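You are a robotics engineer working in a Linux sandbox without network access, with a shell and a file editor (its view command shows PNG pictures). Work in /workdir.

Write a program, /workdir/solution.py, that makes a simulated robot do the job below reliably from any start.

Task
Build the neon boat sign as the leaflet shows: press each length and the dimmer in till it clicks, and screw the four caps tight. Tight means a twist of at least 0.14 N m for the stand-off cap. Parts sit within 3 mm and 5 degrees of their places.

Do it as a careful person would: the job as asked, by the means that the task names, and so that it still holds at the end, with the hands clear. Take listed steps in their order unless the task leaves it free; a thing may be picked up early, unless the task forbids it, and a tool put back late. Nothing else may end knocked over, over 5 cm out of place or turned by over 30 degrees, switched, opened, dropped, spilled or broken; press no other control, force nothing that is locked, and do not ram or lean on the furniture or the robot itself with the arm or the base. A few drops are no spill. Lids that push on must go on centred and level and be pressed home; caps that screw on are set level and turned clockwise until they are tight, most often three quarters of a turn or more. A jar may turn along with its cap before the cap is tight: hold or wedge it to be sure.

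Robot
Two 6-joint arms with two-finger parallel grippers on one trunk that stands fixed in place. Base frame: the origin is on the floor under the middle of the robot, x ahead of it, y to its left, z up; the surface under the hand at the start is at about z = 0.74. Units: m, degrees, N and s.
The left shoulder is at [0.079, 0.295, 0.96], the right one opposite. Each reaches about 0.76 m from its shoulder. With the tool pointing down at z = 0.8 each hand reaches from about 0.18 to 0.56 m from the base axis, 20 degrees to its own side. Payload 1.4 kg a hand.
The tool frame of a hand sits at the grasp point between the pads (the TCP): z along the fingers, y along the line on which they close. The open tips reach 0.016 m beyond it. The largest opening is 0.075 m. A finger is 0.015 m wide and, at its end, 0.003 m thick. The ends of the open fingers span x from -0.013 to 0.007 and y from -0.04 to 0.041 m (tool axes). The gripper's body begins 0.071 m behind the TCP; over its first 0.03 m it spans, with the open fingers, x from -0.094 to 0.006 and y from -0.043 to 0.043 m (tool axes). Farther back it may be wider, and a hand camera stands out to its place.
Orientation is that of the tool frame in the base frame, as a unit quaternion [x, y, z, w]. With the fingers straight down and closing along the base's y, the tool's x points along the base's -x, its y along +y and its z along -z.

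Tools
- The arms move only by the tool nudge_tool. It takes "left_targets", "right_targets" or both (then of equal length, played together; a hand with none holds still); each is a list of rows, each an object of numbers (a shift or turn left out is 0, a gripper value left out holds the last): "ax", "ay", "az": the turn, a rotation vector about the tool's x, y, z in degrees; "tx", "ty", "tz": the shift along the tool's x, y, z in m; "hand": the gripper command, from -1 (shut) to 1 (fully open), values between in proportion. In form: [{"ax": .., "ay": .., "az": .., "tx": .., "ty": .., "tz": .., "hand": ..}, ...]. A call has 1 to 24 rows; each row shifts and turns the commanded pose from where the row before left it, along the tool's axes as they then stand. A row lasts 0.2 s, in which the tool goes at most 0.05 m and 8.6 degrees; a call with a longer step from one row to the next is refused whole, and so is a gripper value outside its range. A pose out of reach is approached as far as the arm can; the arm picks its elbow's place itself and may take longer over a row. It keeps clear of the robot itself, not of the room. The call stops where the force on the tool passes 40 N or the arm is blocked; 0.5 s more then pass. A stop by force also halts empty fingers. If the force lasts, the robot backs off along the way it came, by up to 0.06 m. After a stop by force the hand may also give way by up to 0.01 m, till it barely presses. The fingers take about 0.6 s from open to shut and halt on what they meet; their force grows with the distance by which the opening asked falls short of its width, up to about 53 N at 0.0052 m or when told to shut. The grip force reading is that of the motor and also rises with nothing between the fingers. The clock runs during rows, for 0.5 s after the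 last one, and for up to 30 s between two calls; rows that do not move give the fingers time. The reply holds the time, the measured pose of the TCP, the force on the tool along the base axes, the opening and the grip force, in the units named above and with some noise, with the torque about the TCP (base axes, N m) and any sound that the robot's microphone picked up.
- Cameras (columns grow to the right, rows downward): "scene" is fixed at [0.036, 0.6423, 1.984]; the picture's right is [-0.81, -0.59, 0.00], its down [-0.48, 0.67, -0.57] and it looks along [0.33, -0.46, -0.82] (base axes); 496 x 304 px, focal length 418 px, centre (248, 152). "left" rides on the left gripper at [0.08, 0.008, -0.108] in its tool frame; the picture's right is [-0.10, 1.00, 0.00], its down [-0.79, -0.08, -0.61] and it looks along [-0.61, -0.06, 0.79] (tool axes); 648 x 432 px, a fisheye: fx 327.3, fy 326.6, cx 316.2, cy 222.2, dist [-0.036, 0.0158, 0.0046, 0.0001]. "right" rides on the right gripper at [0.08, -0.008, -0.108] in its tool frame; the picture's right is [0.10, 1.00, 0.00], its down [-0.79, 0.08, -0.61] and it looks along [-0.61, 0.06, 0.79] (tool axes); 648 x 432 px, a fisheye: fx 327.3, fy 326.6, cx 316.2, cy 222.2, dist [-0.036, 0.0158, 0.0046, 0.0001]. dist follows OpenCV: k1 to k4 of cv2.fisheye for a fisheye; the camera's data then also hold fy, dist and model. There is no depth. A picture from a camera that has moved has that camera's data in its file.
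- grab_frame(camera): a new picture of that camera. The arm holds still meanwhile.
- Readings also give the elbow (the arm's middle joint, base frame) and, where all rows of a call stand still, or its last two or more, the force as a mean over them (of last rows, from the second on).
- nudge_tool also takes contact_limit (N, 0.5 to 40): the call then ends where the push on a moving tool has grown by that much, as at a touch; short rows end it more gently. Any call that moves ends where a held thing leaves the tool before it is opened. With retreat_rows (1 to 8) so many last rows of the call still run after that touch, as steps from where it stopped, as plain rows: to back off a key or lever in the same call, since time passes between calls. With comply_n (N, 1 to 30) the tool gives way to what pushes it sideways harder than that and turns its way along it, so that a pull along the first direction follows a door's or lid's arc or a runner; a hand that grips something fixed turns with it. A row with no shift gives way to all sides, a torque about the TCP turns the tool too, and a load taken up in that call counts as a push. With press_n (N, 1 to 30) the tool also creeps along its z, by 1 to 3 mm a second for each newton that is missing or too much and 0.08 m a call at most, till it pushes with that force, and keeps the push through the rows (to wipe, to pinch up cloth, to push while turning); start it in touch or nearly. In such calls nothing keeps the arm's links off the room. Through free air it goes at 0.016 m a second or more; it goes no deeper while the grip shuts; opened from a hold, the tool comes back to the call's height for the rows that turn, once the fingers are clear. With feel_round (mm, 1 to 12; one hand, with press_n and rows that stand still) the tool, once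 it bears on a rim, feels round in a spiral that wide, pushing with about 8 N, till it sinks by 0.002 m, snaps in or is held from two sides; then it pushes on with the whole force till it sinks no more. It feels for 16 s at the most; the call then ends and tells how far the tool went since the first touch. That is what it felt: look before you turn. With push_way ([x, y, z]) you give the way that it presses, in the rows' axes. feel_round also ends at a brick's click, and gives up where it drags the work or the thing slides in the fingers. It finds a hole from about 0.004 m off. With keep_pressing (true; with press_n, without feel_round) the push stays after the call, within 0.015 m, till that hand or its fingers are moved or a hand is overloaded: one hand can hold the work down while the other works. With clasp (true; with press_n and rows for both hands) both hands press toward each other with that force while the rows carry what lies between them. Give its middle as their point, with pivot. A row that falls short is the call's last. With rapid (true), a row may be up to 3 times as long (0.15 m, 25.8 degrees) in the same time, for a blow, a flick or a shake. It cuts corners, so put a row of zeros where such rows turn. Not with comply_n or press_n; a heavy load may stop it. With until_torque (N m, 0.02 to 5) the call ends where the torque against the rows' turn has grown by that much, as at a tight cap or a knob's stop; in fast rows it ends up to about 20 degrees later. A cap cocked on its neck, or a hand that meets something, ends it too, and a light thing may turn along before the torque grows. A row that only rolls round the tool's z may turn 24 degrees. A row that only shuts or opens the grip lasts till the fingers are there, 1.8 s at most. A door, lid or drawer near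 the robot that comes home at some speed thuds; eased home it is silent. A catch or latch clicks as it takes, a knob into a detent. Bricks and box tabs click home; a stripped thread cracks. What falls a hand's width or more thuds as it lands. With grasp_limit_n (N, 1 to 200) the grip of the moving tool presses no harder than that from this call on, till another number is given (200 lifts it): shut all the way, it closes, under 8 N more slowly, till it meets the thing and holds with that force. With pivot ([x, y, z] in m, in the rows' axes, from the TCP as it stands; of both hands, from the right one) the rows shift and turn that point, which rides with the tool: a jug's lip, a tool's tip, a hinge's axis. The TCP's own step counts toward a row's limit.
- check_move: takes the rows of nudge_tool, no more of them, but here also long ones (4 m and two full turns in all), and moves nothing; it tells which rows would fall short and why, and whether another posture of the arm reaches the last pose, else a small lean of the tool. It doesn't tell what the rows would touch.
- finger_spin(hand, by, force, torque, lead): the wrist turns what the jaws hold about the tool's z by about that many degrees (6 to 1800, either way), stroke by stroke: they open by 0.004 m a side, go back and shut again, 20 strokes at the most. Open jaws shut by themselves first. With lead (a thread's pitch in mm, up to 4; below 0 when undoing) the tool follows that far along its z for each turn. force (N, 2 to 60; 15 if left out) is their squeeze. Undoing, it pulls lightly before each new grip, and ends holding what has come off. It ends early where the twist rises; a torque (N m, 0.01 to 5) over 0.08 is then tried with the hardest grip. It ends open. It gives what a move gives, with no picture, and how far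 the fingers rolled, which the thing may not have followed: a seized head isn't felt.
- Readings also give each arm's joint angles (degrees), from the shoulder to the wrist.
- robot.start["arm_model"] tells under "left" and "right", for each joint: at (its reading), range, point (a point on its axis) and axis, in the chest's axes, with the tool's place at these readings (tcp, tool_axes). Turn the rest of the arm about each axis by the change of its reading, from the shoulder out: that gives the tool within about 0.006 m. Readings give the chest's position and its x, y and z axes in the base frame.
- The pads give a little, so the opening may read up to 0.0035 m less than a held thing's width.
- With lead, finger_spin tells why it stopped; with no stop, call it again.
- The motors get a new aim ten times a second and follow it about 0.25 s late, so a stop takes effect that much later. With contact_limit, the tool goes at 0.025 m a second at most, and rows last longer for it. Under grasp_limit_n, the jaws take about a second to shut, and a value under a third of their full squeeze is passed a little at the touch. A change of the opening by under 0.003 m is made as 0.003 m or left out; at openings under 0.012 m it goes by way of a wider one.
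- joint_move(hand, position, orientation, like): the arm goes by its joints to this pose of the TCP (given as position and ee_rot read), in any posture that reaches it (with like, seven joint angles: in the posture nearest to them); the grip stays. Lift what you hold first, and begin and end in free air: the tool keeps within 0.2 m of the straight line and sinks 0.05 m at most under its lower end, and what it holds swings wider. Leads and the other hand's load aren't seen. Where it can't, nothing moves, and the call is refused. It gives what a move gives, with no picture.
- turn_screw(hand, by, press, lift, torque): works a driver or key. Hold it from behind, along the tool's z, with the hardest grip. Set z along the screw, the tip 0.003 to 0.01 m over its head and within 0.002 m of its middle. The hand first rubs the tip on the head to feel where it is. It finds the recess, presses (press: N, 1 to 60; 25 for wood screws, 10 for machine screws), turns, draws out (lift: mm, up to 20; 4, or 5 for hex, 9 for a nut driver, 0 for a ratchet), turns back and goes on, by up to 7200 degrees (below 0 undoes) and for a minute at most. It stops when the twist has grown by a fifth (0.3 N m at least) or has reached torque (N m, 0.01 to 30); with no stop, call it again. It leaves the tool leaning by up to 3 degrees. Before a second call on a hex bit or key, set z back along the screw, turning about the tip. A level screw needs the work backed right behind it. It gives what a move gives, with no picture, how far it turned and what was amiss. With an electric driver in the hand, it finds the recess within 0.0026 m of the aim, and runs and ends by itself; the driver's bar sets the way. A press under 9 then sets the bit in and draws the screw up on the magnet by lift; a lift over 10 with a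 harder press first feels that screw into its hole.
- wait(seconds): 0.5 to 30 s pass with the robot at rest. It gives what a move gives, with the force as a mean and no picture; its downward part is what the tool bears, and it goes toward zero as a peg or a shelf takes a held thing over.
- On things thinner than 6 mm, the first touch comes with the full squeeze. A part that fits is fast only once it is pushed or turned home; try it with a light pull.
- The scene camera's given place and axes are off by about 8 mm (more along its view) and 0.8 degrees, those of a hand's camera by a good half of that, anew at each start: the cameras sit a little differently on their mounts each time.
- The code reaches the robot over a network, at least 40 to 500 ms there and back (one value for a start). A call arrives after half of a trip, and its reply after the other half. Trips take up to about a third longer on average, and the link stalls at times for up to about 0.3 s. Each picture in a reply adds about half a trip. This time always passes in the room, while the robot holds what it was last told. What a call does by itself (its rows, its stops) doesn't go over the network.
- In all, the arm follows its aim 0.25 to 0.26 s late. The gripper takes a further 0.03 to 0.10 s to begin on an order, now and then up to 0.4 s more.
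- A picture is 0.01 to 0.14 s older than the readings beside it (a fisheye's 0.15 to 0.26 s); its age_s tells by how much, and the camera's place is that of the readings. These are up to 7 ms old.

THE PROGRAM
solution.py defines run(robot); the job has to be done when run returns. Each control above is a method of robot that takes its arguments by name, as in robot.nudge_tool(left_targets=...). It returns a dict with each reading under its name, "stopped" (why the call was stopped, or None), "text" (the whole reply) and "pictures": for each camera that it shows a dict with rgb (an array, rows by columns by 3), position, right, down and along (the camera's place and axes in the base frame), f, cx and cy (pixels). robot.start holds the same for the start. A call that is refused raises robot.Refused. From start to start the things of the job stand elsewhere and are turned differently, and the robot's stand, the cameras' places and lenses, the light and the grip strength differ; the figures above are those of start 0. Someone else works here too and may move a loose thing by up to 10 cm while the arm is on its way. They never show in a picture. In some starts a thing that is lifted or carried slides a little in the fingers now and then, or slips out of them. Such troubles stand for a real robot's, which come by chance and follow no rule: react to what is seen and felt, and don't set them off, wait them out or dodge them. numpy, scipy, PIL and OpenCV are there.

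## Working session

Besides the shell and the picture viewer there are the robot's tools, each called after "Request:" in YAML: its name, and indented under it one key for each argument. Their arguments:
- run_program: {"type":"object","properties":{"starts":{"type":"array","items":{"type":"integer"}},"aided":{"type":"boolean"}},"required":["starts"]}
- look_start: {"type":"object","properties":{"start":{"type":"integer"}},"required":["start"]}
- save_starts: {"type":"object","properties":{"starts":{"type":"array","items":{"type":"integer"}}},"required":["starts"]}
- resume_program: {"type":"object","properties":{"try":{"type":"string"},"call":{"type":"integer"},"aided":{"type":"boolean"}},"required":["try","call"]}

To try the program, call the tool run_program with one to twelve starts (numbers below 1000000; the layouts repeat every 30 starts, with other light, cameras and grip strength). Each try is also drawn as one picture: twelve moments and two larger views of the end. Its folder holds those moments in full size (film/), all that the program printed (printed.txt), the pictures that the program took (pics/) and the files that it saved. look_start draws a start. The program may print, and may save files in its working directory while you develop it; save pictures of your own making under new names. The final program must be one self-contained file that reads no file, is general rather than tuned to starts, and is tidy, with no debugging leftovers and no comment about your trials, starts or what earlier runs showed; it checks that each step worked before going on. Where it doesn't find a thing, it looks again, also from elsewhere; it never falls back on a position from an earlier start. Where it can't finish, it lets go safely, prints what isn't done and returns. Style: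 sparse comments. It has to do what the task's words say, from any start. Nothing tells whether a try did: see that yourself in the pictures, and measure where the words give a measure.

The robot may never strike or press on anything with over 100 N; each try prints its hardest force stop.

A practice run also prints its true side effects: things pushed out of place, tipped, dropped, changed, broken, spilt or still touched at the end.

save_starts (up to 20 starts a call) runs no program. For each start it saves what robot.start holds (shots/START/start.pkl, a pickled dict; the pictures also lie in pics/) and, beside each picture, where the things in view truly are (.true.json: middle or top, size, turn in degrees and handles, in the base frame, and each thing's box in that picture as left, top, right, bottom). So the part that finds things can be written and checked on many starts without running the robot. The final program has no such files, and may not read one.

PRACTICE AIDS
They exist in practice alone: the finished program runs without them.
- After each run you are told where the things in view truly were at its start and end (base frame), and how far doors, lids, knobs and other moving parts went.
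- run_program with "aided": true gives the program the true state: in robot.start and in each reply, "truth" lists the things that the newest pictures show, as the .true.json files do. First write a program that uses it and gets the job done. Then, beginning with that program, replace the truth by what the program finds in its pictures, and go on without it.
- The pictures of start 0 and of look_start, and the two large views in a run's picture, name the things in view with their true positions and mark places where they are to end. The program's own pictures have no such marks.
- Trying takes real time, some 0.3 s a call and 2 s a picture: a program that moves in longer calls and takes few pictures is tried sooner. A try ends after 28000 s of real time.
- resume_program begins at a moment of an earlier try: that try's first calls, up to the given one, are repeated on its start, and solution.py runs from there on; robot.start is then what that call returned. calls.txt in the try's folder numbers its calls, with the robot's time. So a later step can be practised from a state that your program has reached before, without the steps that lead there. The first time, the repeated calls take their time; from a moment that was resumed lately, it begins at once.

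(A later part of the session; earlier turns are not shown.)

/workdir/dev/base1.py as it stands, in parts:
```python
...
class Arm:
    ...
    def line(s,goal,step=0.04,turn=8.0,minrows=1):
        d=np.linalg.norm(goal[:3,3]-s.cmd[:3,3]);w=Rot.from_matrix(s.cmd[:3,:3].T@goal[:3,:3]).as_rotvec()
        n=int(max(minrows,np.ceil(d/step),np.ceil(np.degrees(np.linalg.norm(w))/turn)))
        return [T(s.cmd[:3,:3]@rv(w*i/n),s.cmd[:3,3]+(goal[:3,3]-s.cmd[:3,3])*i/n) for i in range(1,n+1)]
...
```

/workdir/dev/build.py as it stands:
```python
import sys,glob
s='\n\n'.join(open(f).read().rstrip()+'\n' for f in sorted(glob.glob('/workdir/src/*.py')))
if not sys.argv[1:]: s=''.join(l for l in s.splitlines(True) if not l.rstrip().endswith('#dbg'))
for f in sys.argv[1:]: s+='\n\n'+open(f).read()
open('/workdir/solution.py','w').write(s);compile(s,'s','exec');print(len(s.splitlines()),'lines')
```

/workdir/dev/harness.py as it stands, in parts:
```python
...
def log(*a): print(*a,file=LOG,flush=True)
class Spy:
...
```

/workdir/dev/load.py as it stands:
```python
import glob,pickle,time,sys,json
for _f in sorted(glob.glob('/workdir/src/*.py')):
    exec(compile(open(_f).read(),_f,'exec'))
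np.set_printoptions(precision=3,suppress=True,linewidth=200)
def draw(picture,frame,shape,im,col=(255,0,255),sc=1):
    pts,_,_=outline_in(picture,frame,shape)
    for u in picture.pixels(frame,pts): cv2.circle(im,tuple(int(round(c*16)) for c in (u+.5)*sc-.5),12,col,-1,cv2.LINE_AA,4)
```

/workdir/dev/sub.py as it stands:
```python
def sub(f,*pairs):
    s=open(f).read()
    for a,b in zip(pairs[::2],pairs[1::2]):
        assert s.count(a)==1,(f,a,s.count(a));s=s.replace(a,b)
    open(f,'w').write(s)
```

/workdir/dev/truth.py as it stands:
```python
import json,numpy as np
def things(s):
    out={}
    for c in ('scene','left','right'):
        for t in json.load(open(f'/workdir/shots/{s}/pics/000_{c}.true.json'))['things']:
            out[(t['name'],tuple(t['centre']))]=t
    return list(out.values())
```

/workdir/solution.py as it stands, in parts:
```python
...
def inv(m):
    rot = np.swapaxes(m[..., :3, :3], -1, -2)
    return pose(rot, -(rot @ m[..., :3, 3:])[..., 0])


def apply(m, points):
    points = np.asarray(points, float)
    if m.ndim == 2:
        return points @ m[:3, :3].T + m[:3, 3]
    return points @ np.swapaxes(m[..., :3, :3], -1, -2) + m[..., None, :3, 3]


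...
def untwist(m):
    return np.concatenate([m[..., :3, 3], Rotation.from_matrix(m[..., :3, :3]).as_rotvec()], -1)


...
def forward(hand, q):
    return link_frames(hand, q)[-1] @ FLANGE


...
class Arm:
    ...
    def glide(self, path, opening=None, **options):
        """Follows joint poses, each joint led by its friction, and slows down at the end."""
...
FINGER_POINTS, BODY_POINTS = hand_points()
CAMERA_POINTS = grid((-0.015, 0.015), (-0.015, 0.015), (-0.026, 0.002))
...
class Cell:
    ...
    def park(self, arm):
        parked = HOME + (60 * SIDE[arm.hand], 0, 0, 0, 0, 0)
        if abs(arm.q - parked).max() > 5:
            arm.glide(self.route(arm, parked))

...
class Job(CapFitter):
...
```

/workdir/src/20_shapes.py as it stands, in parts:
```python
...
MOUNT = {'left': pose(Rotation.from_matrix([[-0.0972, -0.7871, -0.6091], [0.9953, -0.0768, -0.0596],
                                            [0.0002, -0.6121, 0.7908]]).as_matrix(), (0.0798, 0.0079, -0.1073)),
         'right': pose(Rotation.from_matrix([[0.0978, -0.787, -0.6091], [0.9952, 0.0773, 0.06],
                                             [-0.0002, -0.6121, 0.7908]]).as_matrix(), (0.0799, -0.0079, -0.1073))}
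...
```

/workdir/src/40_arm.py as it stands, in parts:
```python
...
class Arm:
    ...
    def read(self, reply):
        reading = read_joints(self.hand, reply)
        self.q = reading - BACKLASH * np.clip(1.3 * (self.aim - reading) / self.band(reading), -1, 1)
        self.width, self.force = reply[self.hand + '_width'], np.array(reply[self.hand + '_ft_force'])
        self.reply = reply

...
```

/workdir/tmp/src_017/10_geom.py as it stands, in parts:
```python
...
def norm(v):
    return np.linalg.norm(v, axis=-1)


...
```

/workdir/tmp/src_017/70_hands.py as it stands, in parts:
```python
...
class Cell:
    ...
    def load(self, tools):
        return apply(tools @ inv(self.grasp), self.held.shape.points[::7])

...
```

```bash
cd /workdir; cat dev/plantest.py | head -60; cat > tmp/sc.py <<'E'
import json,cv2,numpy as np,sys
sys.path.insert(0,'dev');from truth import things
ims=[]
for s in map(int,sys.argv[1:]):
    j=json.load(open(f'shots/{s}/pics/000_scene.json'));im=cv2.imread(f'shots/{s}/pics/000_scene.png')
    X,Y=np.meshgrid(np.arange(.86,.14,-.003),np.arange(.2,-.8,-.003),indexing='ij');P=np.stack([X,Y,X*0+.75],-1)-j['position']
    z=P@j['along'];u=j['f']*(P@j['right'])/z+j['cx'];v=j['f']*(P@j['down'])/z+j['cy']
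    o=cv2.remap(im,np.float32(u),np.float32(v),cv2.INTER_CUBIC);cv2.putText(o,str(s),(4,14),0,.5,(0,255,255),1);ims.append(o)
cv2.imwrite('tmp/m.png',np.vstack([np.hstack(ims[i:i+5]) for i in range(0,len(ims),5)]))
E
python3 tmp/sc.py $(seq 0 14)
```

```text
exec(open('/workdir/dev/load.py').read());exec(open('/workdir/dev/truth.py').read())
class R: pass
def setup(s,seed=0):
    r=R();r.start=pickle.load(open(f'/workdir/shots/{s}/start.pkl','rb'))
    arms={h:Arm(r,h) for h in SIDE};cal=Calibration(arms);th=things(s);b=[t for t in th if 'board' in t['name']][0]
    cal.board=flat_pose(*b['centre'][:2],BOARD_Z,b['yaw']);bench=Bench(cal);rng=np.random.default_rng(s+seed)
    sh={p.shape.name:p.shape for p in bench.places}
    for t in th:
        n=t['name'].replace('neon ','')
        if n not in sh: continue
        k=sh[n];yaw=t['yaw']+(90 if n in('mast','dimmer') else 0)
        if t['tilt']>45: k=k.on_side;pass
        mid=(k.points.max(0)+k.points.min(0))/2*[1,1,0]
        bench.things.append(Thing(k,flat_pose(*t['centre'][:2],TABLE_Z,yaw)@pose(None,-mid),.3))
    c=bench.cells;near=min(apply(t.pose,t.shape.points)[:,0].min() for t in bench.things)-.015
    near=min(near,apply(cal.board,grid((-.18,.18),(-.135,.135),(0,)))[:,0].min()-.02)
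    leaf=(c[...,0]>b['centre'][0]+.24)&(abs(c[...,1]-b['centre'][1]-.03)<.17)&~bench.near_things(.03)
    bench.bare=(c[...,0]>near)&(abs(c[...,1]-b['centre'][1])<.62)&~leaf;bench.open=~leaf;bench.pale=leaf
    while sum(t.shape.name=='cap' for t in bench.things)<4:
        p=np.array([rng.uniform(near+.03,.72),rng.uniform(-.65,-.1),TABLE_Z])
        if norm(p[:2]-[.06,-.3])<.69 and bench.off_board(p)>.03 and min(norm(apply(t.pose,t.shape.line)-p).min() for t in bench.things)>.04 and not(p[0]>b['centre'][0]+.2 and abs(p[1]-b['centre'][1]-.03)<.2):
            bench.things.append(Thing(sh['cap'],pose(None,p),.3))
    return bench,list(arms.values())
if __name__=='__main__':
  for s in map(int,sys.argv[1:]):
    bench,arms=setup(s);out=[];t0=time.time();n=0
    for place in bench.places:
        th=[t for t in bench.things if t.shape.upright is place.shape]
        th=min(th,key=lambda t:norm(t.pose[:3,3]-(bench.board@place.seat)[:3,3]));o=''
        for k in range(6):
            pl=Planner(bench,arms,th,place);m=pl.best();n+=1
            if m is None: o+='NONE' if any(np.isfinite(c).any() for c in pl.seat_costs.values()) else 'NOSEAT';break
            h=m.arm.hand[0]
            if m.kind=='seat' and place.shape.name=='cap':
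                o+='%s%.0f:%d'%(h,m.cost,7.5*len(longest_stroke(pl.relief,m.arm,bench.board@place.seat,m.hold))-7.5);break
            if m.kind=='seat':
                c,seat,short=rate_seats(bench,pl.relief,m.arm,place,m.hold[None]);lean=angle_between(seat[0,:3,2],UP)
                o+='%s%.0f'%(h,m.cost)+('s'*int(short[0]>0))+('/%.0f'%lean if lean>1 else '');break
            o+=h+('R' if m.kind=='roll' else 'M')+('%.0f'%m.cost if m.cost>9 else '')+'>';th.pose=th.pose@pose(None,(0,.012,0)) if m.kind=='roll' else m.spot
            if m.kind=='roll': th.shape=th.shape.upright
        else: o+='LOOP'
        bench.things.remove(th);place.state='seated';out.append(place.shape.name[:4]+':'+o)
    print(s,n,'%.0fs'%(time.time()-t0),' '.join(out),flush=True)
```

View /workdir/tmp/m.png

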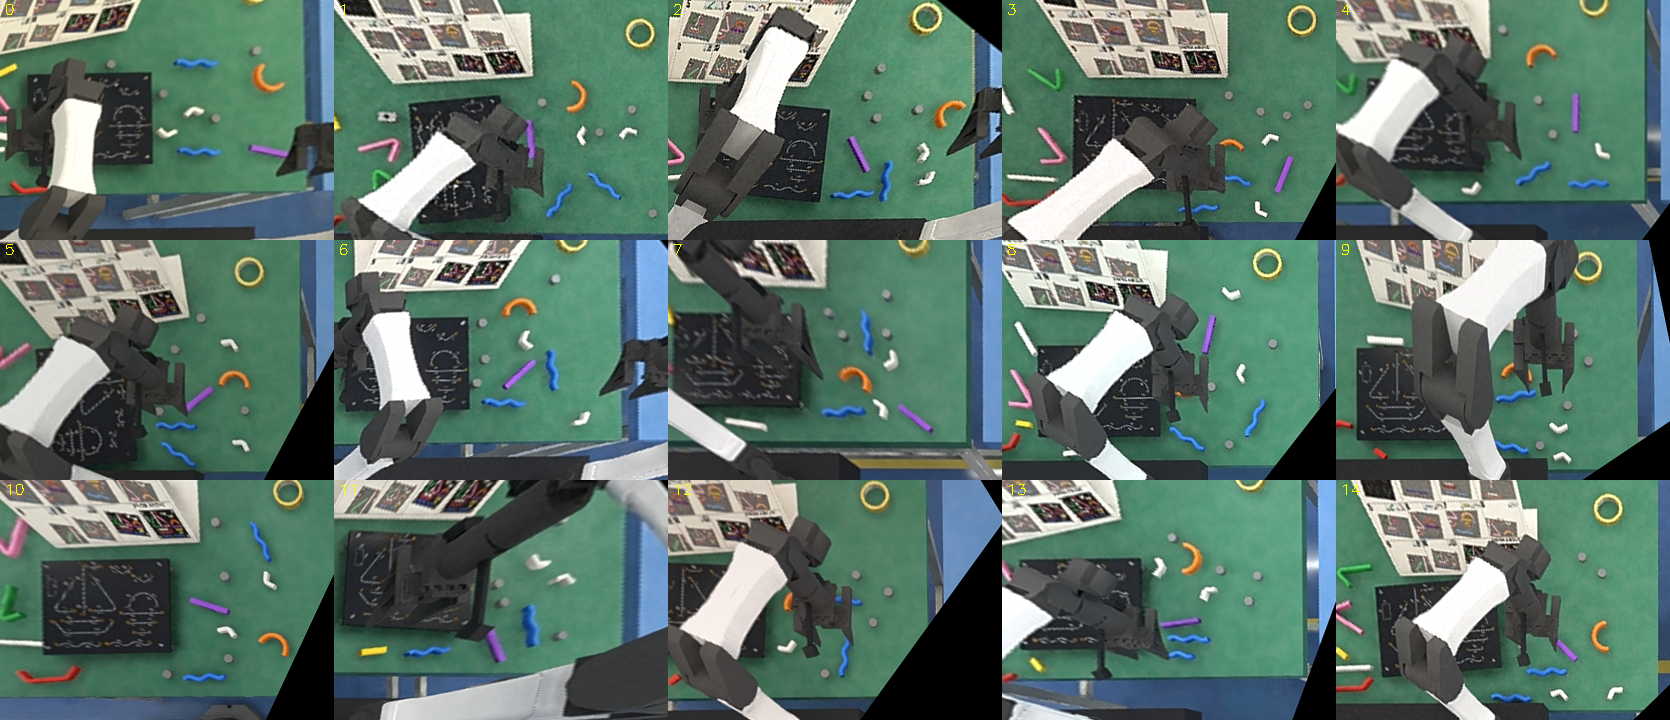

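```bash
cd /workdir/runs; for s in 0 3 4 6 9; do echo == $s; grep -E "^MOVE.* roll|touch miss|drag miss|ROLLED|crease|TROUBLE" 018_start$s/log.txt | grep -v "the cap" | awk '/crease/{c=$2;next} /^MOVE/{printf "\n%s %s %s c=%s %s", $2,$3,$4, c, substr($0,index($0,"from"),22) " " substr($0,index($0,"hold"),36);next} /touch/{printf " T%s",substr($0,14,index($0,"F")-14);next} /drag/{printf " D%s",substr($0,13);next} /ROLLED/{printf " OK";next} {printf " !%s",substr($0,9,40)}' | cut -c1-230; echo; done
```

```text
== 0

short gleam left c=0.07 from [0.56 0.43 0.74]  hold [ 2.13  6.87 28.98] tilt 12 t 1 T[ 1.13  1.08 -1.48]  D[ -0.88  24.43 -12.73] F [-13.3  -4.8   1.9] !the short gleam rests on another side th
short gleam left c=0.10 from [0.56 0.43 0.74]  hold [-0.87  7.39 28.98] tilt 12 t 1 T[-0.92  0.05 -1.01]  D[  1.42  20.08 -12.01] F [-11.5  -5.8   2.2] !the short gleam rests on another side th
short gleam left c=0.06 from [0.56 0.43 0.74]  hold [-2.93  6.2  28.98] tilt 12 t 1 T[ 1.37  1.53 -3.35]  D[  2.23  13.88 -14.09] F [6.8 4.7 6. ] !the short gleam rests on another side th
short gleam left c=0.07 from [0.56 0.43 0.74]  hold [ 0.06  6.28 29.22] tilt 24 t 1 T[-0.66 -0.15 -1.69]  D[  0.34  23.55 -13.09] F [-8.7 -4.5  2.2] OK

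== 3

short gleam left c=0.38 from [0.43 0.25 0.74]  hold [ 3.65  7.27 28.  ] tilt 0 t 10 T[ 0.36 -0.81 -1.25]  D[  4.1   24.74 -13.19] F [ 6.9 -0.9 -2.8] OK
long gleam left c=0.06 from [0.52 0.3  0.74]  hold [-0.87  7.39 28.98] tilt 12 t 1 T[-0.21  0.85  0.39]  D[  0.78  23.17 -11.44] F [-12.2  -2.2   2.6] !the long gleam rests on another side tha
long gleam left c=0.05 from [0.52 0.3  0.74]  hold [ 2.13  6.87 28.98] tilt 12 t 1 T[ 1.06  0.13 -0.22]  D[ -0.67  25.03 -11.82] F [-12.2  -1.7   2.7] OK
pennant left cost c=0.39 from [0.32 0.29 0.74]  hold [-3.65  7.27 28.  ] tilt 0 t 17 T[-0.43 -0.1  -1.61]  D[ -2.37  24.79 -13.57] F [ 4.7 -3.4  4.4] OK
deck line left c=0.35 from [0.56 0.2  0.74]  hold [ 2.93  6.2  28.98] tilt 12 t 1 T[ 0.94  1.   -0.25]  D[ -0.32  24.75 -12.11] F [11.9 -1.9 -2.5] OK

== 4
 !the short gleam does not lie where it wa
short gleam left c=0.43 from [0.32 0.47 0.74]  hold [ 3.65  7.27 28.  ] tilt 0 t 10 T[ 0.05  0.76 -2.04]  D[  2.07  27.25 -12.71] F [ 4.   3.8 -4. ] OK
long gleam left c=0.42 from [0.5  0.42 0.74]  hold [ 3.65  7.27 28.  ] tilt 0 t 12 T[-0.64 -0.65 -0.87]  D[  0.38  25.23 -11.35] F [ 9.3  2.1 -2.8] OK
pennant left cost c=0.42 from [0.39 0.42 0.74]  hold [-3.65  7.27 28.  ] tilt 0 t 13 T[-0.65  1.46 -2.3 ]  D[ -0.67  26.65 -13.02] F [ 6.6  1.4 -2.7] OK !the deck line does not lie where it was 
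deck line left c=0.39 from [0.5  0.26 0.74]  hold [-3.65  7.27 28.  ] tilt 0 t 17 T[ 0.66  1.42 -1.22]  D[ -1.38  25.08 -11.72] F [ 7.3 -0.6 -2.3] OK

== 6

short gleam left c=0.26 from [0.61 0.55 0.74]  hold [ 1.55  7.51 28.9 ] tilt 33 t 9 T[ 0.02 -0.23 -1.66]  D[  2.2   22.26 -12.81] F [12.5  5.4 -2.7] OK
long gleam left c=0.03 from [0.41 0.47 0.74]  hold [-0.86 10.39 28.  ] tilt 0 t 11 T[ 0.02 -0.45  0.03]  D[ -2.87  25.24 -11.16] F [-9.5 -3.5  2.1] !the long gleam rests on another side tha
long gleam left c=0.02 from [0.41 0.47 0.74]  hold [-0.95 10.38 28.  ] tilt 0 t 13 T[ 0.23  0.09 -0.19]  D[ -1.67  25.52 -11.6 ] F [-8.7 -2.1  1.5] !the long gleam rests on another side tha
long gleam left c=0.04 from [0.41 0.47 0.74]  hold [-14.45   7.27  28.  ] tilt 0 t T[ 0.23  1.55 -2.16]  D[ -0.34  29.07 -13.19] F [ 7.3  1.8 -3.1] !the long gleam rests on another side tha
long gleam left c=0.03 from [0.41 0.47 0.74]  hold [-5.48  7.76 28.  ] tilt 0 t 17 T[-1.86  0.08  0.63]  D[ -1.52  21.48 -10.91] F [-9.9 -3.4  2. ] OK
pennant left cost c=0.40 from [0.36 0.49 0.74]  hold [-3.65  7.27 28.  ] tilt 0 t 18 T[-0.13  1.38 -1.09]  D[ -4.56  26.38 -12.28] F [ 6.1  3.6 -2.6] OK

== 9

short gleam left c=0.06 from [0.31 0.43 0.74]  hold [-4.19  9.04 28.  ] tilt 0 t 10 T[ 1.03 -0.44 -0.4 ]  D[ -3.42  26.04 -12.02] F [-5.6 -0.7  2.1] !the short gleam rests on another side th
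short gleam left c=0.05 from [0.31 0.43 0.74]  hold [ 0.95 10.38 28.  ] tilt 0 t 12 T[ 1.72 -1.36 -0.85]  D[-4.32 23.1  -9.94] F [-5.7 -0.8  2.6] OK
long gleam left c=0.36 from [0.41 0.37 0.74]  hold [ 3.65  7.27 28.  ] tilt 0 t 14 T[-0.48 -0.32 -0.16]  D[  3.88  21.35 -11.58] F [6.1 3.7 7.7] OK !a pose is out of reach  !a pose is out of reach  !a pose is out of reach  !a pose
deck line left c=0.08 from [0.57 0.06 0.74]  hold [-21.77   4.64  28.27] tilt 41  T[ 0.27  3.58 -0.47]  D[ -1.34  24.02 -12.99] F [-13.8   1.9   1.6] !the deck line rests on another side than
```

```bash
cd /workdir/runs; tail -32 018_start9/log.txt | cut -c1-160
```

```text
checkpoint c90 call 90 t 168.4
  REFUSED joint_move it found no way there; nothing moved
  #91 nudge_tool: left hand out of reach, approached as far as the arm can: row 1 (row 1: the arm would meet the robot's body; short by 0.008 m and 3.0 degrees)
TROUBLE a pose is out of reach 
checkpoint c91 call 91 t 169.9
  #93 nudge_tool: left hand out of reach, approached as far as the arm can: row 1 (row 1: the arm would meet the robot's body; short by 0.013 m and 3.0 degrees)
TROUBLE a pose is out of reach 
checkpoint c93 call 93 t 172.2
  #95 nudge_tool: left hand out of reach, approached as far as the arm can: row 1 (row 1: the arm would meet the robot's body; short by 0.013 m and 3.0 degrees)
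TROUBLE a pose is out of reach 
checkpoint c95 call 95 t 174.5
  #97 nudge_tool: left hand out of reach, approached as far as the arm can: row 1 (row 1: the arm would meet the robot's body; short by 0.012 m and 3.0 degrees)
TROUBLE a pose is out of reach 
checkpoint c97 call 97 t 176.7
  #99 nudge_tool: left hand out of reach, approached as far as the arm can: row 1 (row 1: the arm would meet the robot's body; short by 0.012 m and 3.0 degrees)
TROUBLE a pose is out of reach 
checkpoint c99 call 99 t 178.9
  #101 nudge_tool: left hand out of reach, approached as far as the arm can: row 1 (row 1: the arm would meet the robot's body; short by 0.011 m and 3.0 degrees
TROUBLE a pose is out of reach 
checkpoint c101 call 101 t 181.1
  FOOT 36 eye [ -29.54 -118.85  132.82] [12.0, 4.1] False
  crease 0.08
  spot 36 deck line 68 1.00 sd 0.5 [-1.56 -0.45 -1.29 -0.   -0.    0.19]
MOVE deck line left cost 3.2 roll None from [0.57 0.06 0.74] to [-0.06 -0.04] hold [-21.77   4.64  28.27] tilt 41 t 186.4 call 104
  ways [38.2, 4.6, 18.2]
  spot 37 deck line 67 1.00 sd 2.5 [-1.79  0.62 -0.98 -0.    0.09  0.15]
  close 61 0.97 [-0.16 -0.58  0.4  -0.    0.1   0.14] open 0 z -0.6
  touch miss [ 0.27  3.58 -0.47] F [ 2.6 -0.2  4.1]
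  drag miss [ -1.34  24.02 -12.99] F [-13.8   1.9   1.6]
  ways [40.7, 3.3, 15.1]
  spot 39 deck line 67 1.00 sd 2.5 [ -0.92 -12.22  -0.43  -0.     0.07  -0.05]
TROUBLE the deck line rests on another side than expected 
```

```bash
cd /workdir/runs; grep -n -B12 "checkpoint c90" 018_start9/log.txt | cut -c1-260 | tail -9; python3 - <<'E'
import pickle,numpy as np
np.set_printoptions(precision=2,suppress=True,linewidth=200)
S,C=pickle.load(open('018_start9/calls.pkl','rb'))
for n,name,k,r in C:
    if n>=86 and n<=103 and 'time_s' in r:
        print(n,name,len(k.get('left_targets',[])),len(k.get('right_targets',[])),r['time_s'],np.array(r['left_joint angles']),np.array(r['left_position']),np.array(r['left_elbow']),r.get('stopped'))
E
```

```text
42-  drag miss [  3.88  21.35 -11.58] F [6.1 3.7 7.7]
43-  ways [1.2, 28.4, 33.3]
44-  spot 35 long gleam 51 1.00 sd 0.7 [ 1.59  1.4  -0.03  0.01 -0.01  0.12]
45-  ROLLED
46-LOST rolled
47-checkpoint c89 call 89 t 164.9
48-  #90 nudge_tool: left hand out of reach, approached as far as the arm can: row 10 (row 10: the arm would meet the robot's body; short by 0.007 m and 2.0 degrees)
49-TROUBLE a pose is out of reach 
50:checkpoint c90 call 90 t 168.4
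86 nudge_tool 7 0 161.3 [ -5.8  41.2   0.  103.4  38.3  91.   -9.6] [0.39 0.34 0.76] [0.25 0.32 1.16] None
87 nudge_tool 5 0 163.1 [ -5.8  34.4   0.  102.4  44.9  90.   -9.2] [0.39 0.34 0.8 ] [0.23 0.32 1.18] None
88 nudge_tool 5 0 164.9 [ -8.4  30.5   0.   94.3  56.4  90.  -12. ] [0.4  0.36 0.86] [0.21 0.32 1.19] None
90 nudge_tool 15 0 168.4 [ 59.4   9.5   0.  131.3  25.4  93.8 -21.7] [0.23 0.07 0.83] [0.09 0.24 1.22] None
91 nudge_tool 6 0 169.9 [ 59.8   9.4   0.  131.7  24.3  94.2 -21.7] [0.23 0.07 0.83] [0.09 0.24 1.22] None
92 joint_move 0 0 171.2 [ 59.7   9.5   0.  131.6  24.4  94.2 -21.7] [0.23 0.07 0.83] [0.09 0.24 1.22] None
93 nudge_tool 6 0 172.2 [ 59.7   9.5   0.  131.6  24.4  94.2 -21.7] [0.23 0.07 0.83] [0.09 0.24 1.22] None
94 joint_move 0 0 173.4 [ 59.7   9.5   0.  131.6  24.4  94.2 -21.7] [0.23 0.07 0.83] [0.09 0.24 1.22] None
95 nudge_tool 6 0 174.5 [ 59.7   9.5   0.  131.6  24.4  94.2 -21.7] [0.23 0.07 0.83] [0.09 0.24 1.22] None
96 joint_move 0 0 175.6 [ 59.7   9.5   0.  131.6  24.4  94.2 -21.7] [0.23 0.07 0.83] [0.09 0.24 1.22] None
97 nudge_tool 6 0 176.7 [ 59.7   9.5   0.  131.6  24.4  94.2 -21.7] [0.23 0.07 0.83] [0.09 0.24 1.22] None
98 joint_move 0 0 177.9 [ 59.7   9.5   0.  131.6  24.4  94.2 -21.7] [0.23 0.07 0.83] [0.09 0.24 1.22] None
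99 nudge_tool 6 0 178.9 [ 59.7   9.5   0.  131.6  24.4  94.2 -21.7] [0.23 0.07 0.83] [0.09 0.24 1.22] None
100 joint_move 0 0 180.1 [ 59.7   9.5   0.  131.6  24.4  94.2 -21.7] [0.23 0.07 0.83] [0.09 0.24 1.22] None
101 nudge_tool 6 0 181.1 [ 59.7   9.5   0.  131.7  24.3  94.2 -21.7] [0.23 0.07 0.83] [0.09 0.24 1.22] None
102 joint_move 0 0 182.4 [ 59.7   9.5   0.  131.7  24.3  94.2 -21.7] [0.23 0.07 0.83] [0.09 0.24 1.22] None
103 nudge_tool 16 0 186.4 [21.2 65.5  0.  46.1 50.8 85.4 25.6] [0.56 0.07 0.8 ] [0.3  0.21 1.07] None
```

```bash
cd /workdir; cp -r src tmp/src_018; cat > dev/x11.py <<'E'
@guarded
def run(robot):
    robot=Spy(robot);job=Job(robot);rng=np.random.default_rng(1);out=[]
    arm=job.arms['left'];arm.errors*=0
    job.park(job.arms['right'])
    for base in ([-35,25,15,45,0,0],[10,10,30,45,0,0]):
        arm.glide([np.array(base,float)]);now=forward('left',arm.aim);n=0
        while n<330:
            q=rng.uniform([-95,-30,-10,-84,-78,-113],[-10,60,74,84,78,113]) if base[0]<0 else rng.uniform([-30,-40,10,-84,-78,-113],[100,50,74,84,78,113])
            T=forward('left',q);body=apply(T,np.r_[BODY_POINTS,apply(arm.mount,CAMERA_POINTS)])
            if not(.75<T[2,3]<1.0) or T[2,2]>-.55 or T[0,3]<.16 or not(.04<body[:,0].min()<.21) or abs(q[5])>100: continue
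            s=untwist(inv(now)@T);n+=1
            try: r=robot._r.check_move(left_targets=[dict(zip(('tx','ty','tz','ax','ay','az'),map(float,(*s[:3],*np.degrees(s[3:])))))])['text']
            except robot.Refused as e: r='REFUSED '+str(e)
            out.append((q,r))
    pickle.dump(out,open('map.pkl','wb'))
E
python3 dev/build.py dev/harness.py dev/x11.py; python3 -m py_compile solution.py
```

```text
2201 lines
```

Request:
run_program:
  starts: [0]
  aided: true

```text
start 0: the program ran to its end; ended at 232 s after 665 calls; force stops 0; side effects: none; picture: runs/019_start0/film.png
truly, at the start (base frame, m): sign backboard middle [0.495, -0.05, 0.758], turned -90.0 degrees; neon wave middle [0.399, -0.376, 0.748], turned -92.0 degrees; neon wave middle [0.662, -0.372, 0.748], turned 89.0 degrees; neon hull middle [0.308, 0.091, 0.748], turned -84.0 degrees; neon deck line middle [0.458, 0.213, 0.746], turned -102.0 degrees; neon mast middle [0.41, 0.268, 0.748], turned 5.0 degrees; neon pennant middle [0.743, 0.376, 0.746], turned 158.0 degrees; neon mainsail middle [0.554, 0.204, 0.748], turned -88.0 degrees; neon jib middle [0.534, 0.327, 0.748], turned -88.0 degrees; neon sun middle [0.605, -0.577, 0.748], turned 45.0 degrees; neon horizon middle [0.397, -0.584, 0.746], turned 77.0 degrees; long neon gleam middle [0.649, 0.191, 0.746], turned 115.0 degrees; short neon gleam middle [0.553, 0.428, 0.746], turned 7.0 degrees; neon gull middle [0.455, -0.283, 0.748], turned -98.0 degrees; neon gull middle [0.517, -0.362, 0.748], turned 102.0 degrees; dimmer middle [0.337, 0.258, 0.75], turned 63.0 degrees
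truly, at the end (base frame, m): sign backboard middle [0.495, -0.05, 0.758], turned -90.0 degrees; neon wave middle [0.399, -0.376, 0.748], turned -92.0 degrees; neon wave middle [0.662, -0.372, 0.748], turned 89.0 degrees; neon hull middle [0.308, 0.091, 0.748], turned -84.0 degrees; neon deck line middle [0.458, 0.213, 0.746], turned -102.0 degrees; neon mast middle [0.41, 0.268, 0.748], turned 5.0 degrees; neon pennant middle [0.743, 0.376, 0.746], turned 158.0 degrees; neon mainsail middle [0.554, 0.204, 0.748], turned -88.0 degrees; neon jib middle [0.534, 0.327, 0.748], turned -88.0 degrees; neon sun middle [0.605, -0.577, 0.748], turned 45.0 degrees; neon horizon middle [0.397, -0.584, 0.746], turned 77.0 degrees; long neon gleam middle [0.649, 0.191, 0.746], turned 115.0 degrees; short neon gleam middle [0.553, 0.428, 0.746], turned 7.0 degrees; neon gull middle [0.455, -0.283, 0.748], turned -98.0 degrees; neon gull middle [0.517, -0.362, 0.748], turned 102.0 degrees; dimmer middle [0.337, 0.258, 0.75], turned 63.0 degrees
```

```bash
cd /workdir; cat > tmp/mp.py <<'E'
exec(open('/workdir/dev/load.py').read());import re,collections
out=pickle.load(open('/workdir/runs/019_start0/map.pkl','rb'))
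c=collections.Counter(re.sub(r'[\d.]+','#',r)[:230] for q,r in out)
for k,v in c.most_common(12): print(v,k)
E
python3 tmp/mp.py
```

```text
493 every row is in reach
70 left hand would fall short: row # (row #: the arm would meet the robot's body; short by # m and # degrees; no clear posture reaches the last pose from here)
29 left hand would fall short: row # (row #: the arm would meet the robot's body; short by # m and # degrees; no clear posture reaches the last pose from here; it does with the tool turned by [-#, #, -#] degrees about the base axes)
24 left hand would fall short: row # (row #: the arm would meet the robot's body; short by # m and # degrees; no clear posture reaches the last pose from here; it does with the tool turned by [-#, #, #] degrees about the base axes)
15 left hand would fall short: row # (row #: the arm would meet the robot's body; short by # m and # degrees; no clear posture reaches the last pose from here; it does with the tool turned by [#, #, #] degrees about the base axes)
13 left hand would fall short: row # (row #: the arm would meet the robot's body; short by # m and # degrees; no clear posture reaches the last pose from here; it does with the tool turned by [#, #, -#] degrees about the base axes)
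6 left hand would fall short: row # (row #: the arm would meet the robot's body; short by # m and # degrees; another posture of the arm reaches the last pose)
4 left hand would fall short: row # (row #: the arm would meet the robot's body; short by # m and # degrees; no clear posture reaches the last pose from here; it does with the tool turned by [-#, -#, -#] degrees about the base axes)
4 left hand would fall short: row # (row #: the arm would meet the robot's body; short by # m and # degrees; no clear posture reaches the last pose from here; it does with the tool turned by [-#, -#, #] degrees about the base axes)
1 left hand would fall short: row # (row #: the arm would meet the robot's body; short by # m and # degrees; no clear posture reaches the last pose from here; it does with the tool turned by [#, -#, -#] degrees about the base axes)
1 left hand would fall short: row # (row #: the arm would meet the robot's body; short by # m and # degrees; no clear posture reaches the last pose from here; it does with the tool turned by [#, -#, #] degrees about the base axes)
```

```bash
cd /workdir; cat > tmp/mp.py <<'E'
exec(open('/workdir/dev/load.py').read());import re
out=pickle.load(open('/workdir/runs/019_start0/map.pkl','rb'))
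out=[(q,r) for q,r in out if 'another posture' not in r]
Q=np.array([q for q,r in out]);bad=np.array(['body' in r for q,r in out]);T=forward('left',Q)
P=apply(T,np.r_[BODY_POINTS,apply(MOUNT['left'],CAMERA_POINTS)])
import itertools
res=[]
for yh,zt in itertools.product(np.arange(.06,.4,.02),np.arange(.8,1.3,.04)):
    m=np.where((abs(P[...,1])<yh)&(P[...,2]<zt),P[...,0],1).min(1)
    xs=np.arange(.05,.2,.0025);e=[((m<x)!=bad).sum() for x in xs];res.append((min(e),yh,zt,xs[np.argmin(e)]))
print(bad.sum(),len(bad),np.array(sorted(res)[:5]))
_,yh,zt,xf=sorted(res)[0]
im=np.full((700,1400,3),255,np.uint8)
for p,b,q in zip(P,bad,Q):
    d=np.maximum(np.maximum(p[:,0]-xf,abs(p[:,1])-yh),p[:,2]-zt);k=p[d.argmin()]
    c=(0,0,255) if b else (0,160,0)
    cv2.circle(im,(int(650-k[1]*1200),int(600-k[0]*2400)),3,c,-1);cv2.circle(im,(int(800+k[0]*2400),int(650-(k[2]-.7)*1200)),3,c,-1)
for x in(0.05,.1,.15,.2): cv2.line(im,(0,int(600-x*2400)),(700,int(600-x*2400)),(200,200,200));cv2.line(im,(int(800+x*2400),0),(int(800+x*2400),700),(200,200,200))
for y in(0,.1,.2,.3,.4): cv2.line(im,(int(650-y*1200),0),(int(650-y*1200),700),(200,200,200));cv2.line(im,(800,int(650-(y+.1)*1200)),(1400,int(650-(y+.1)*1200)),(200,200,200))
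cv2.imwrite('/workdir/tmp/m.png',im)
E
python3 tmp/mp.py
```

```text
161 654 [[72.     0.38   0.88   0.173]
 [76.     0.36   0.88   0.173]
 [79.     0.38   0.92   0.158]
 [81.     0.34   0.88   0.173]
 [82.     0.32   0.88   0.173]]
```

View /workdir/tmp/m.png

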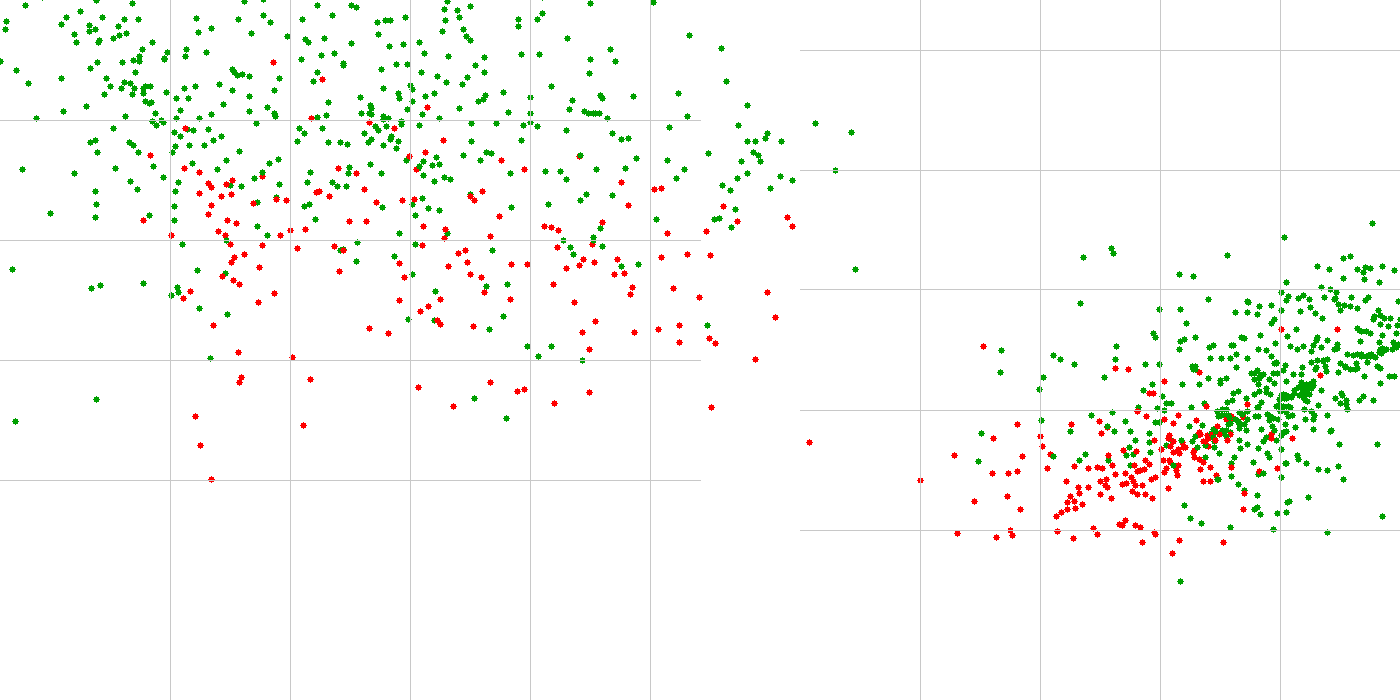

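```bash
cd /workdir; cat > tmp/mp2.py <<'E'
exec(open('/workdir/dev/load.py').read());import re
from scipy.optimize import minimize
out=pickle.load(open('/workdir/runs/019_start0/map.pkl','rb'))
out=[(q,r) for q,r in out if 'another posture' not in r]
Q=np.array([q for q,r in out]);bad=np.array(['body' in r for q,r in out]);T=forward('left',Q)
def dist(x,K):
    S=x[5:].reshape(K,4);P=apply(T,S[:,:3])
    d=np.stack([P[...,0]-x[0],abs(P[...,1])-x[1],P[...,2]-x[2]],-1);box=norm(d.clip(0))+d.max(-1).clip(None,0)
    d=np.stack([norm(P[...,:2]-(.06,.3))-x[3],P[...,2]-x[4]],-1);cyl=norm(d.clip(0))+d.max(-1).clip(None,0)
    return np.c_[box-S[:,3],cyl-S[:,3]]
def loss(x,K,s): 
    d=dist(x,K);d=-s*np.log(np.exp(-d/s).sum(1)+1e-300);return np.logaddexp(0,np.where(bad,d,-d)/s).sum()+((x-x0)**2).sum()*300
for init in ([(.08,0,-.11,.04),(0,0,-.1,.05)],[(.08,0,-.11,.04),(0,0,-.1,.05),(-.05,0,-.1,.05),(0,0,0,.03)]):
    K=len(init);x=x0=np.r_[.12,.38,.88,.05,.96,np.ravel(init)]
    for s in(.01,.005,.003): x=minimize(loss,x,(K,s),method='BFGS',options=dict(maxiter=200)).x
    d=dist(x,K);print(((d.min(1)<0)!=bad).sum(),x[:5].round(3),x[5:].reshape(K,4).round(3).tolist(),np.bincount(d.argmin(1)[bad]));w=(d.min(1)<0)!=bad;print(np.sort(d.min(1)[w]*1000).round())
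E
OMP_NUM_THREADS=1 python3 tmp/mp2.py 2>&1 | tail
```

```text
21 [0.158 0.422 0.843 0.053 1.002] [[0.063, 0.005, -0.115, 0.039], [-0.03, -0.002, -0.057, 0.08]] [ 28 111  15   7]
[-16. -10.  -6.  -5.  -4.  -4.  -3.  -1.  -1.   0.   0.   2.   2.   2.   3.   3.   4.   4.   6.   8.   8.]
13 [0.156 0.425 0.845 0.051 1.003] [[0.069, 0.003, -0.113, 0.036], [-0.001, 0.024, -0.119, 0.053], [-0.034, -0.007, -0.072, 0.076], [-0.01, -0.007, -0.016, 0.051]] [29  4 62 43 13  3  7]
[-18. -13.  -6.  -4.  -2.  -1.   1.   2.   3.   3.   4.   5.   5.]
```

```bash
cd /workdir/runs; grep -B4 -A6 -E "TROUBLE the (short gleam|deck line) does not lie" 018_start4/log.txt | grep -v checkpoint | cut -c1-170; cd ..; grep -n "" dev/sub.py | head -20
```

```text
  FOOT 24 eye [-197.52 -167.28   62.33] [50.8, 35.0] False
  crease 0.48
  spot 24 short gleam 23 0.77 sd 9.8 [ 15.34  23.47   5.26   0.01  -0.   162.59]
TROUBLE the short gleam does not lie where it was seen 
  FOOT 25 eye [ 17.82 119.81 134.09] [0.7, 11.5] False
  crease 0.43
  spot 25 short gleam 34 1.00 sd 1.2 [ 0.22  0.77 -0.48 -0.   -0.01  0.06]
MOVE short gleam left cost 0.1 roll None from [0.32 0.47 0.74] to [ 0.11 -0.08] hold [ 3.65  7.27 28.  ] tilt 0 t 102.9 call 57
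  ways [54.4, 5.1, 2.7]
--
  FOOT 37 eye [-22.07 150.39 160.39] [220.5, 225.6] False
  crease 0.08
  spot 37 deck line 9 0.14 sd 2.9 [ -8.     9.16  -0.22  -0.     0.   167.66]
TROUBLE the deck line does not lie where it was seen 
  FOOT 38 eye [   0.82 -121.48  137.58] [1.8, 16.0] False
  crease 0.39
  spot 38 deck line 57 1.00 sd 0.7 [   0.64    1.13   -1.11    0.01    0.   -180.  ]
MOVE deck line left cost 0.3 roll None from [0.5  0.26 0.74] to [-0.06 -0.04] hold [-3.65  7.27 28.  ] tilt 0 t 172.0 call 97
  ways [38.4, 4.4, 6.5]
1:def sub(f,*pairs):
2:    s=open(f).read()
3:    for a,b in zip(pairs[::2],pairs[1::2]):
4:        assert s.count(a)==1,(f,a,s.count(a));s=s.replace(a,b)
5:    open(f,'w').write(s)
```

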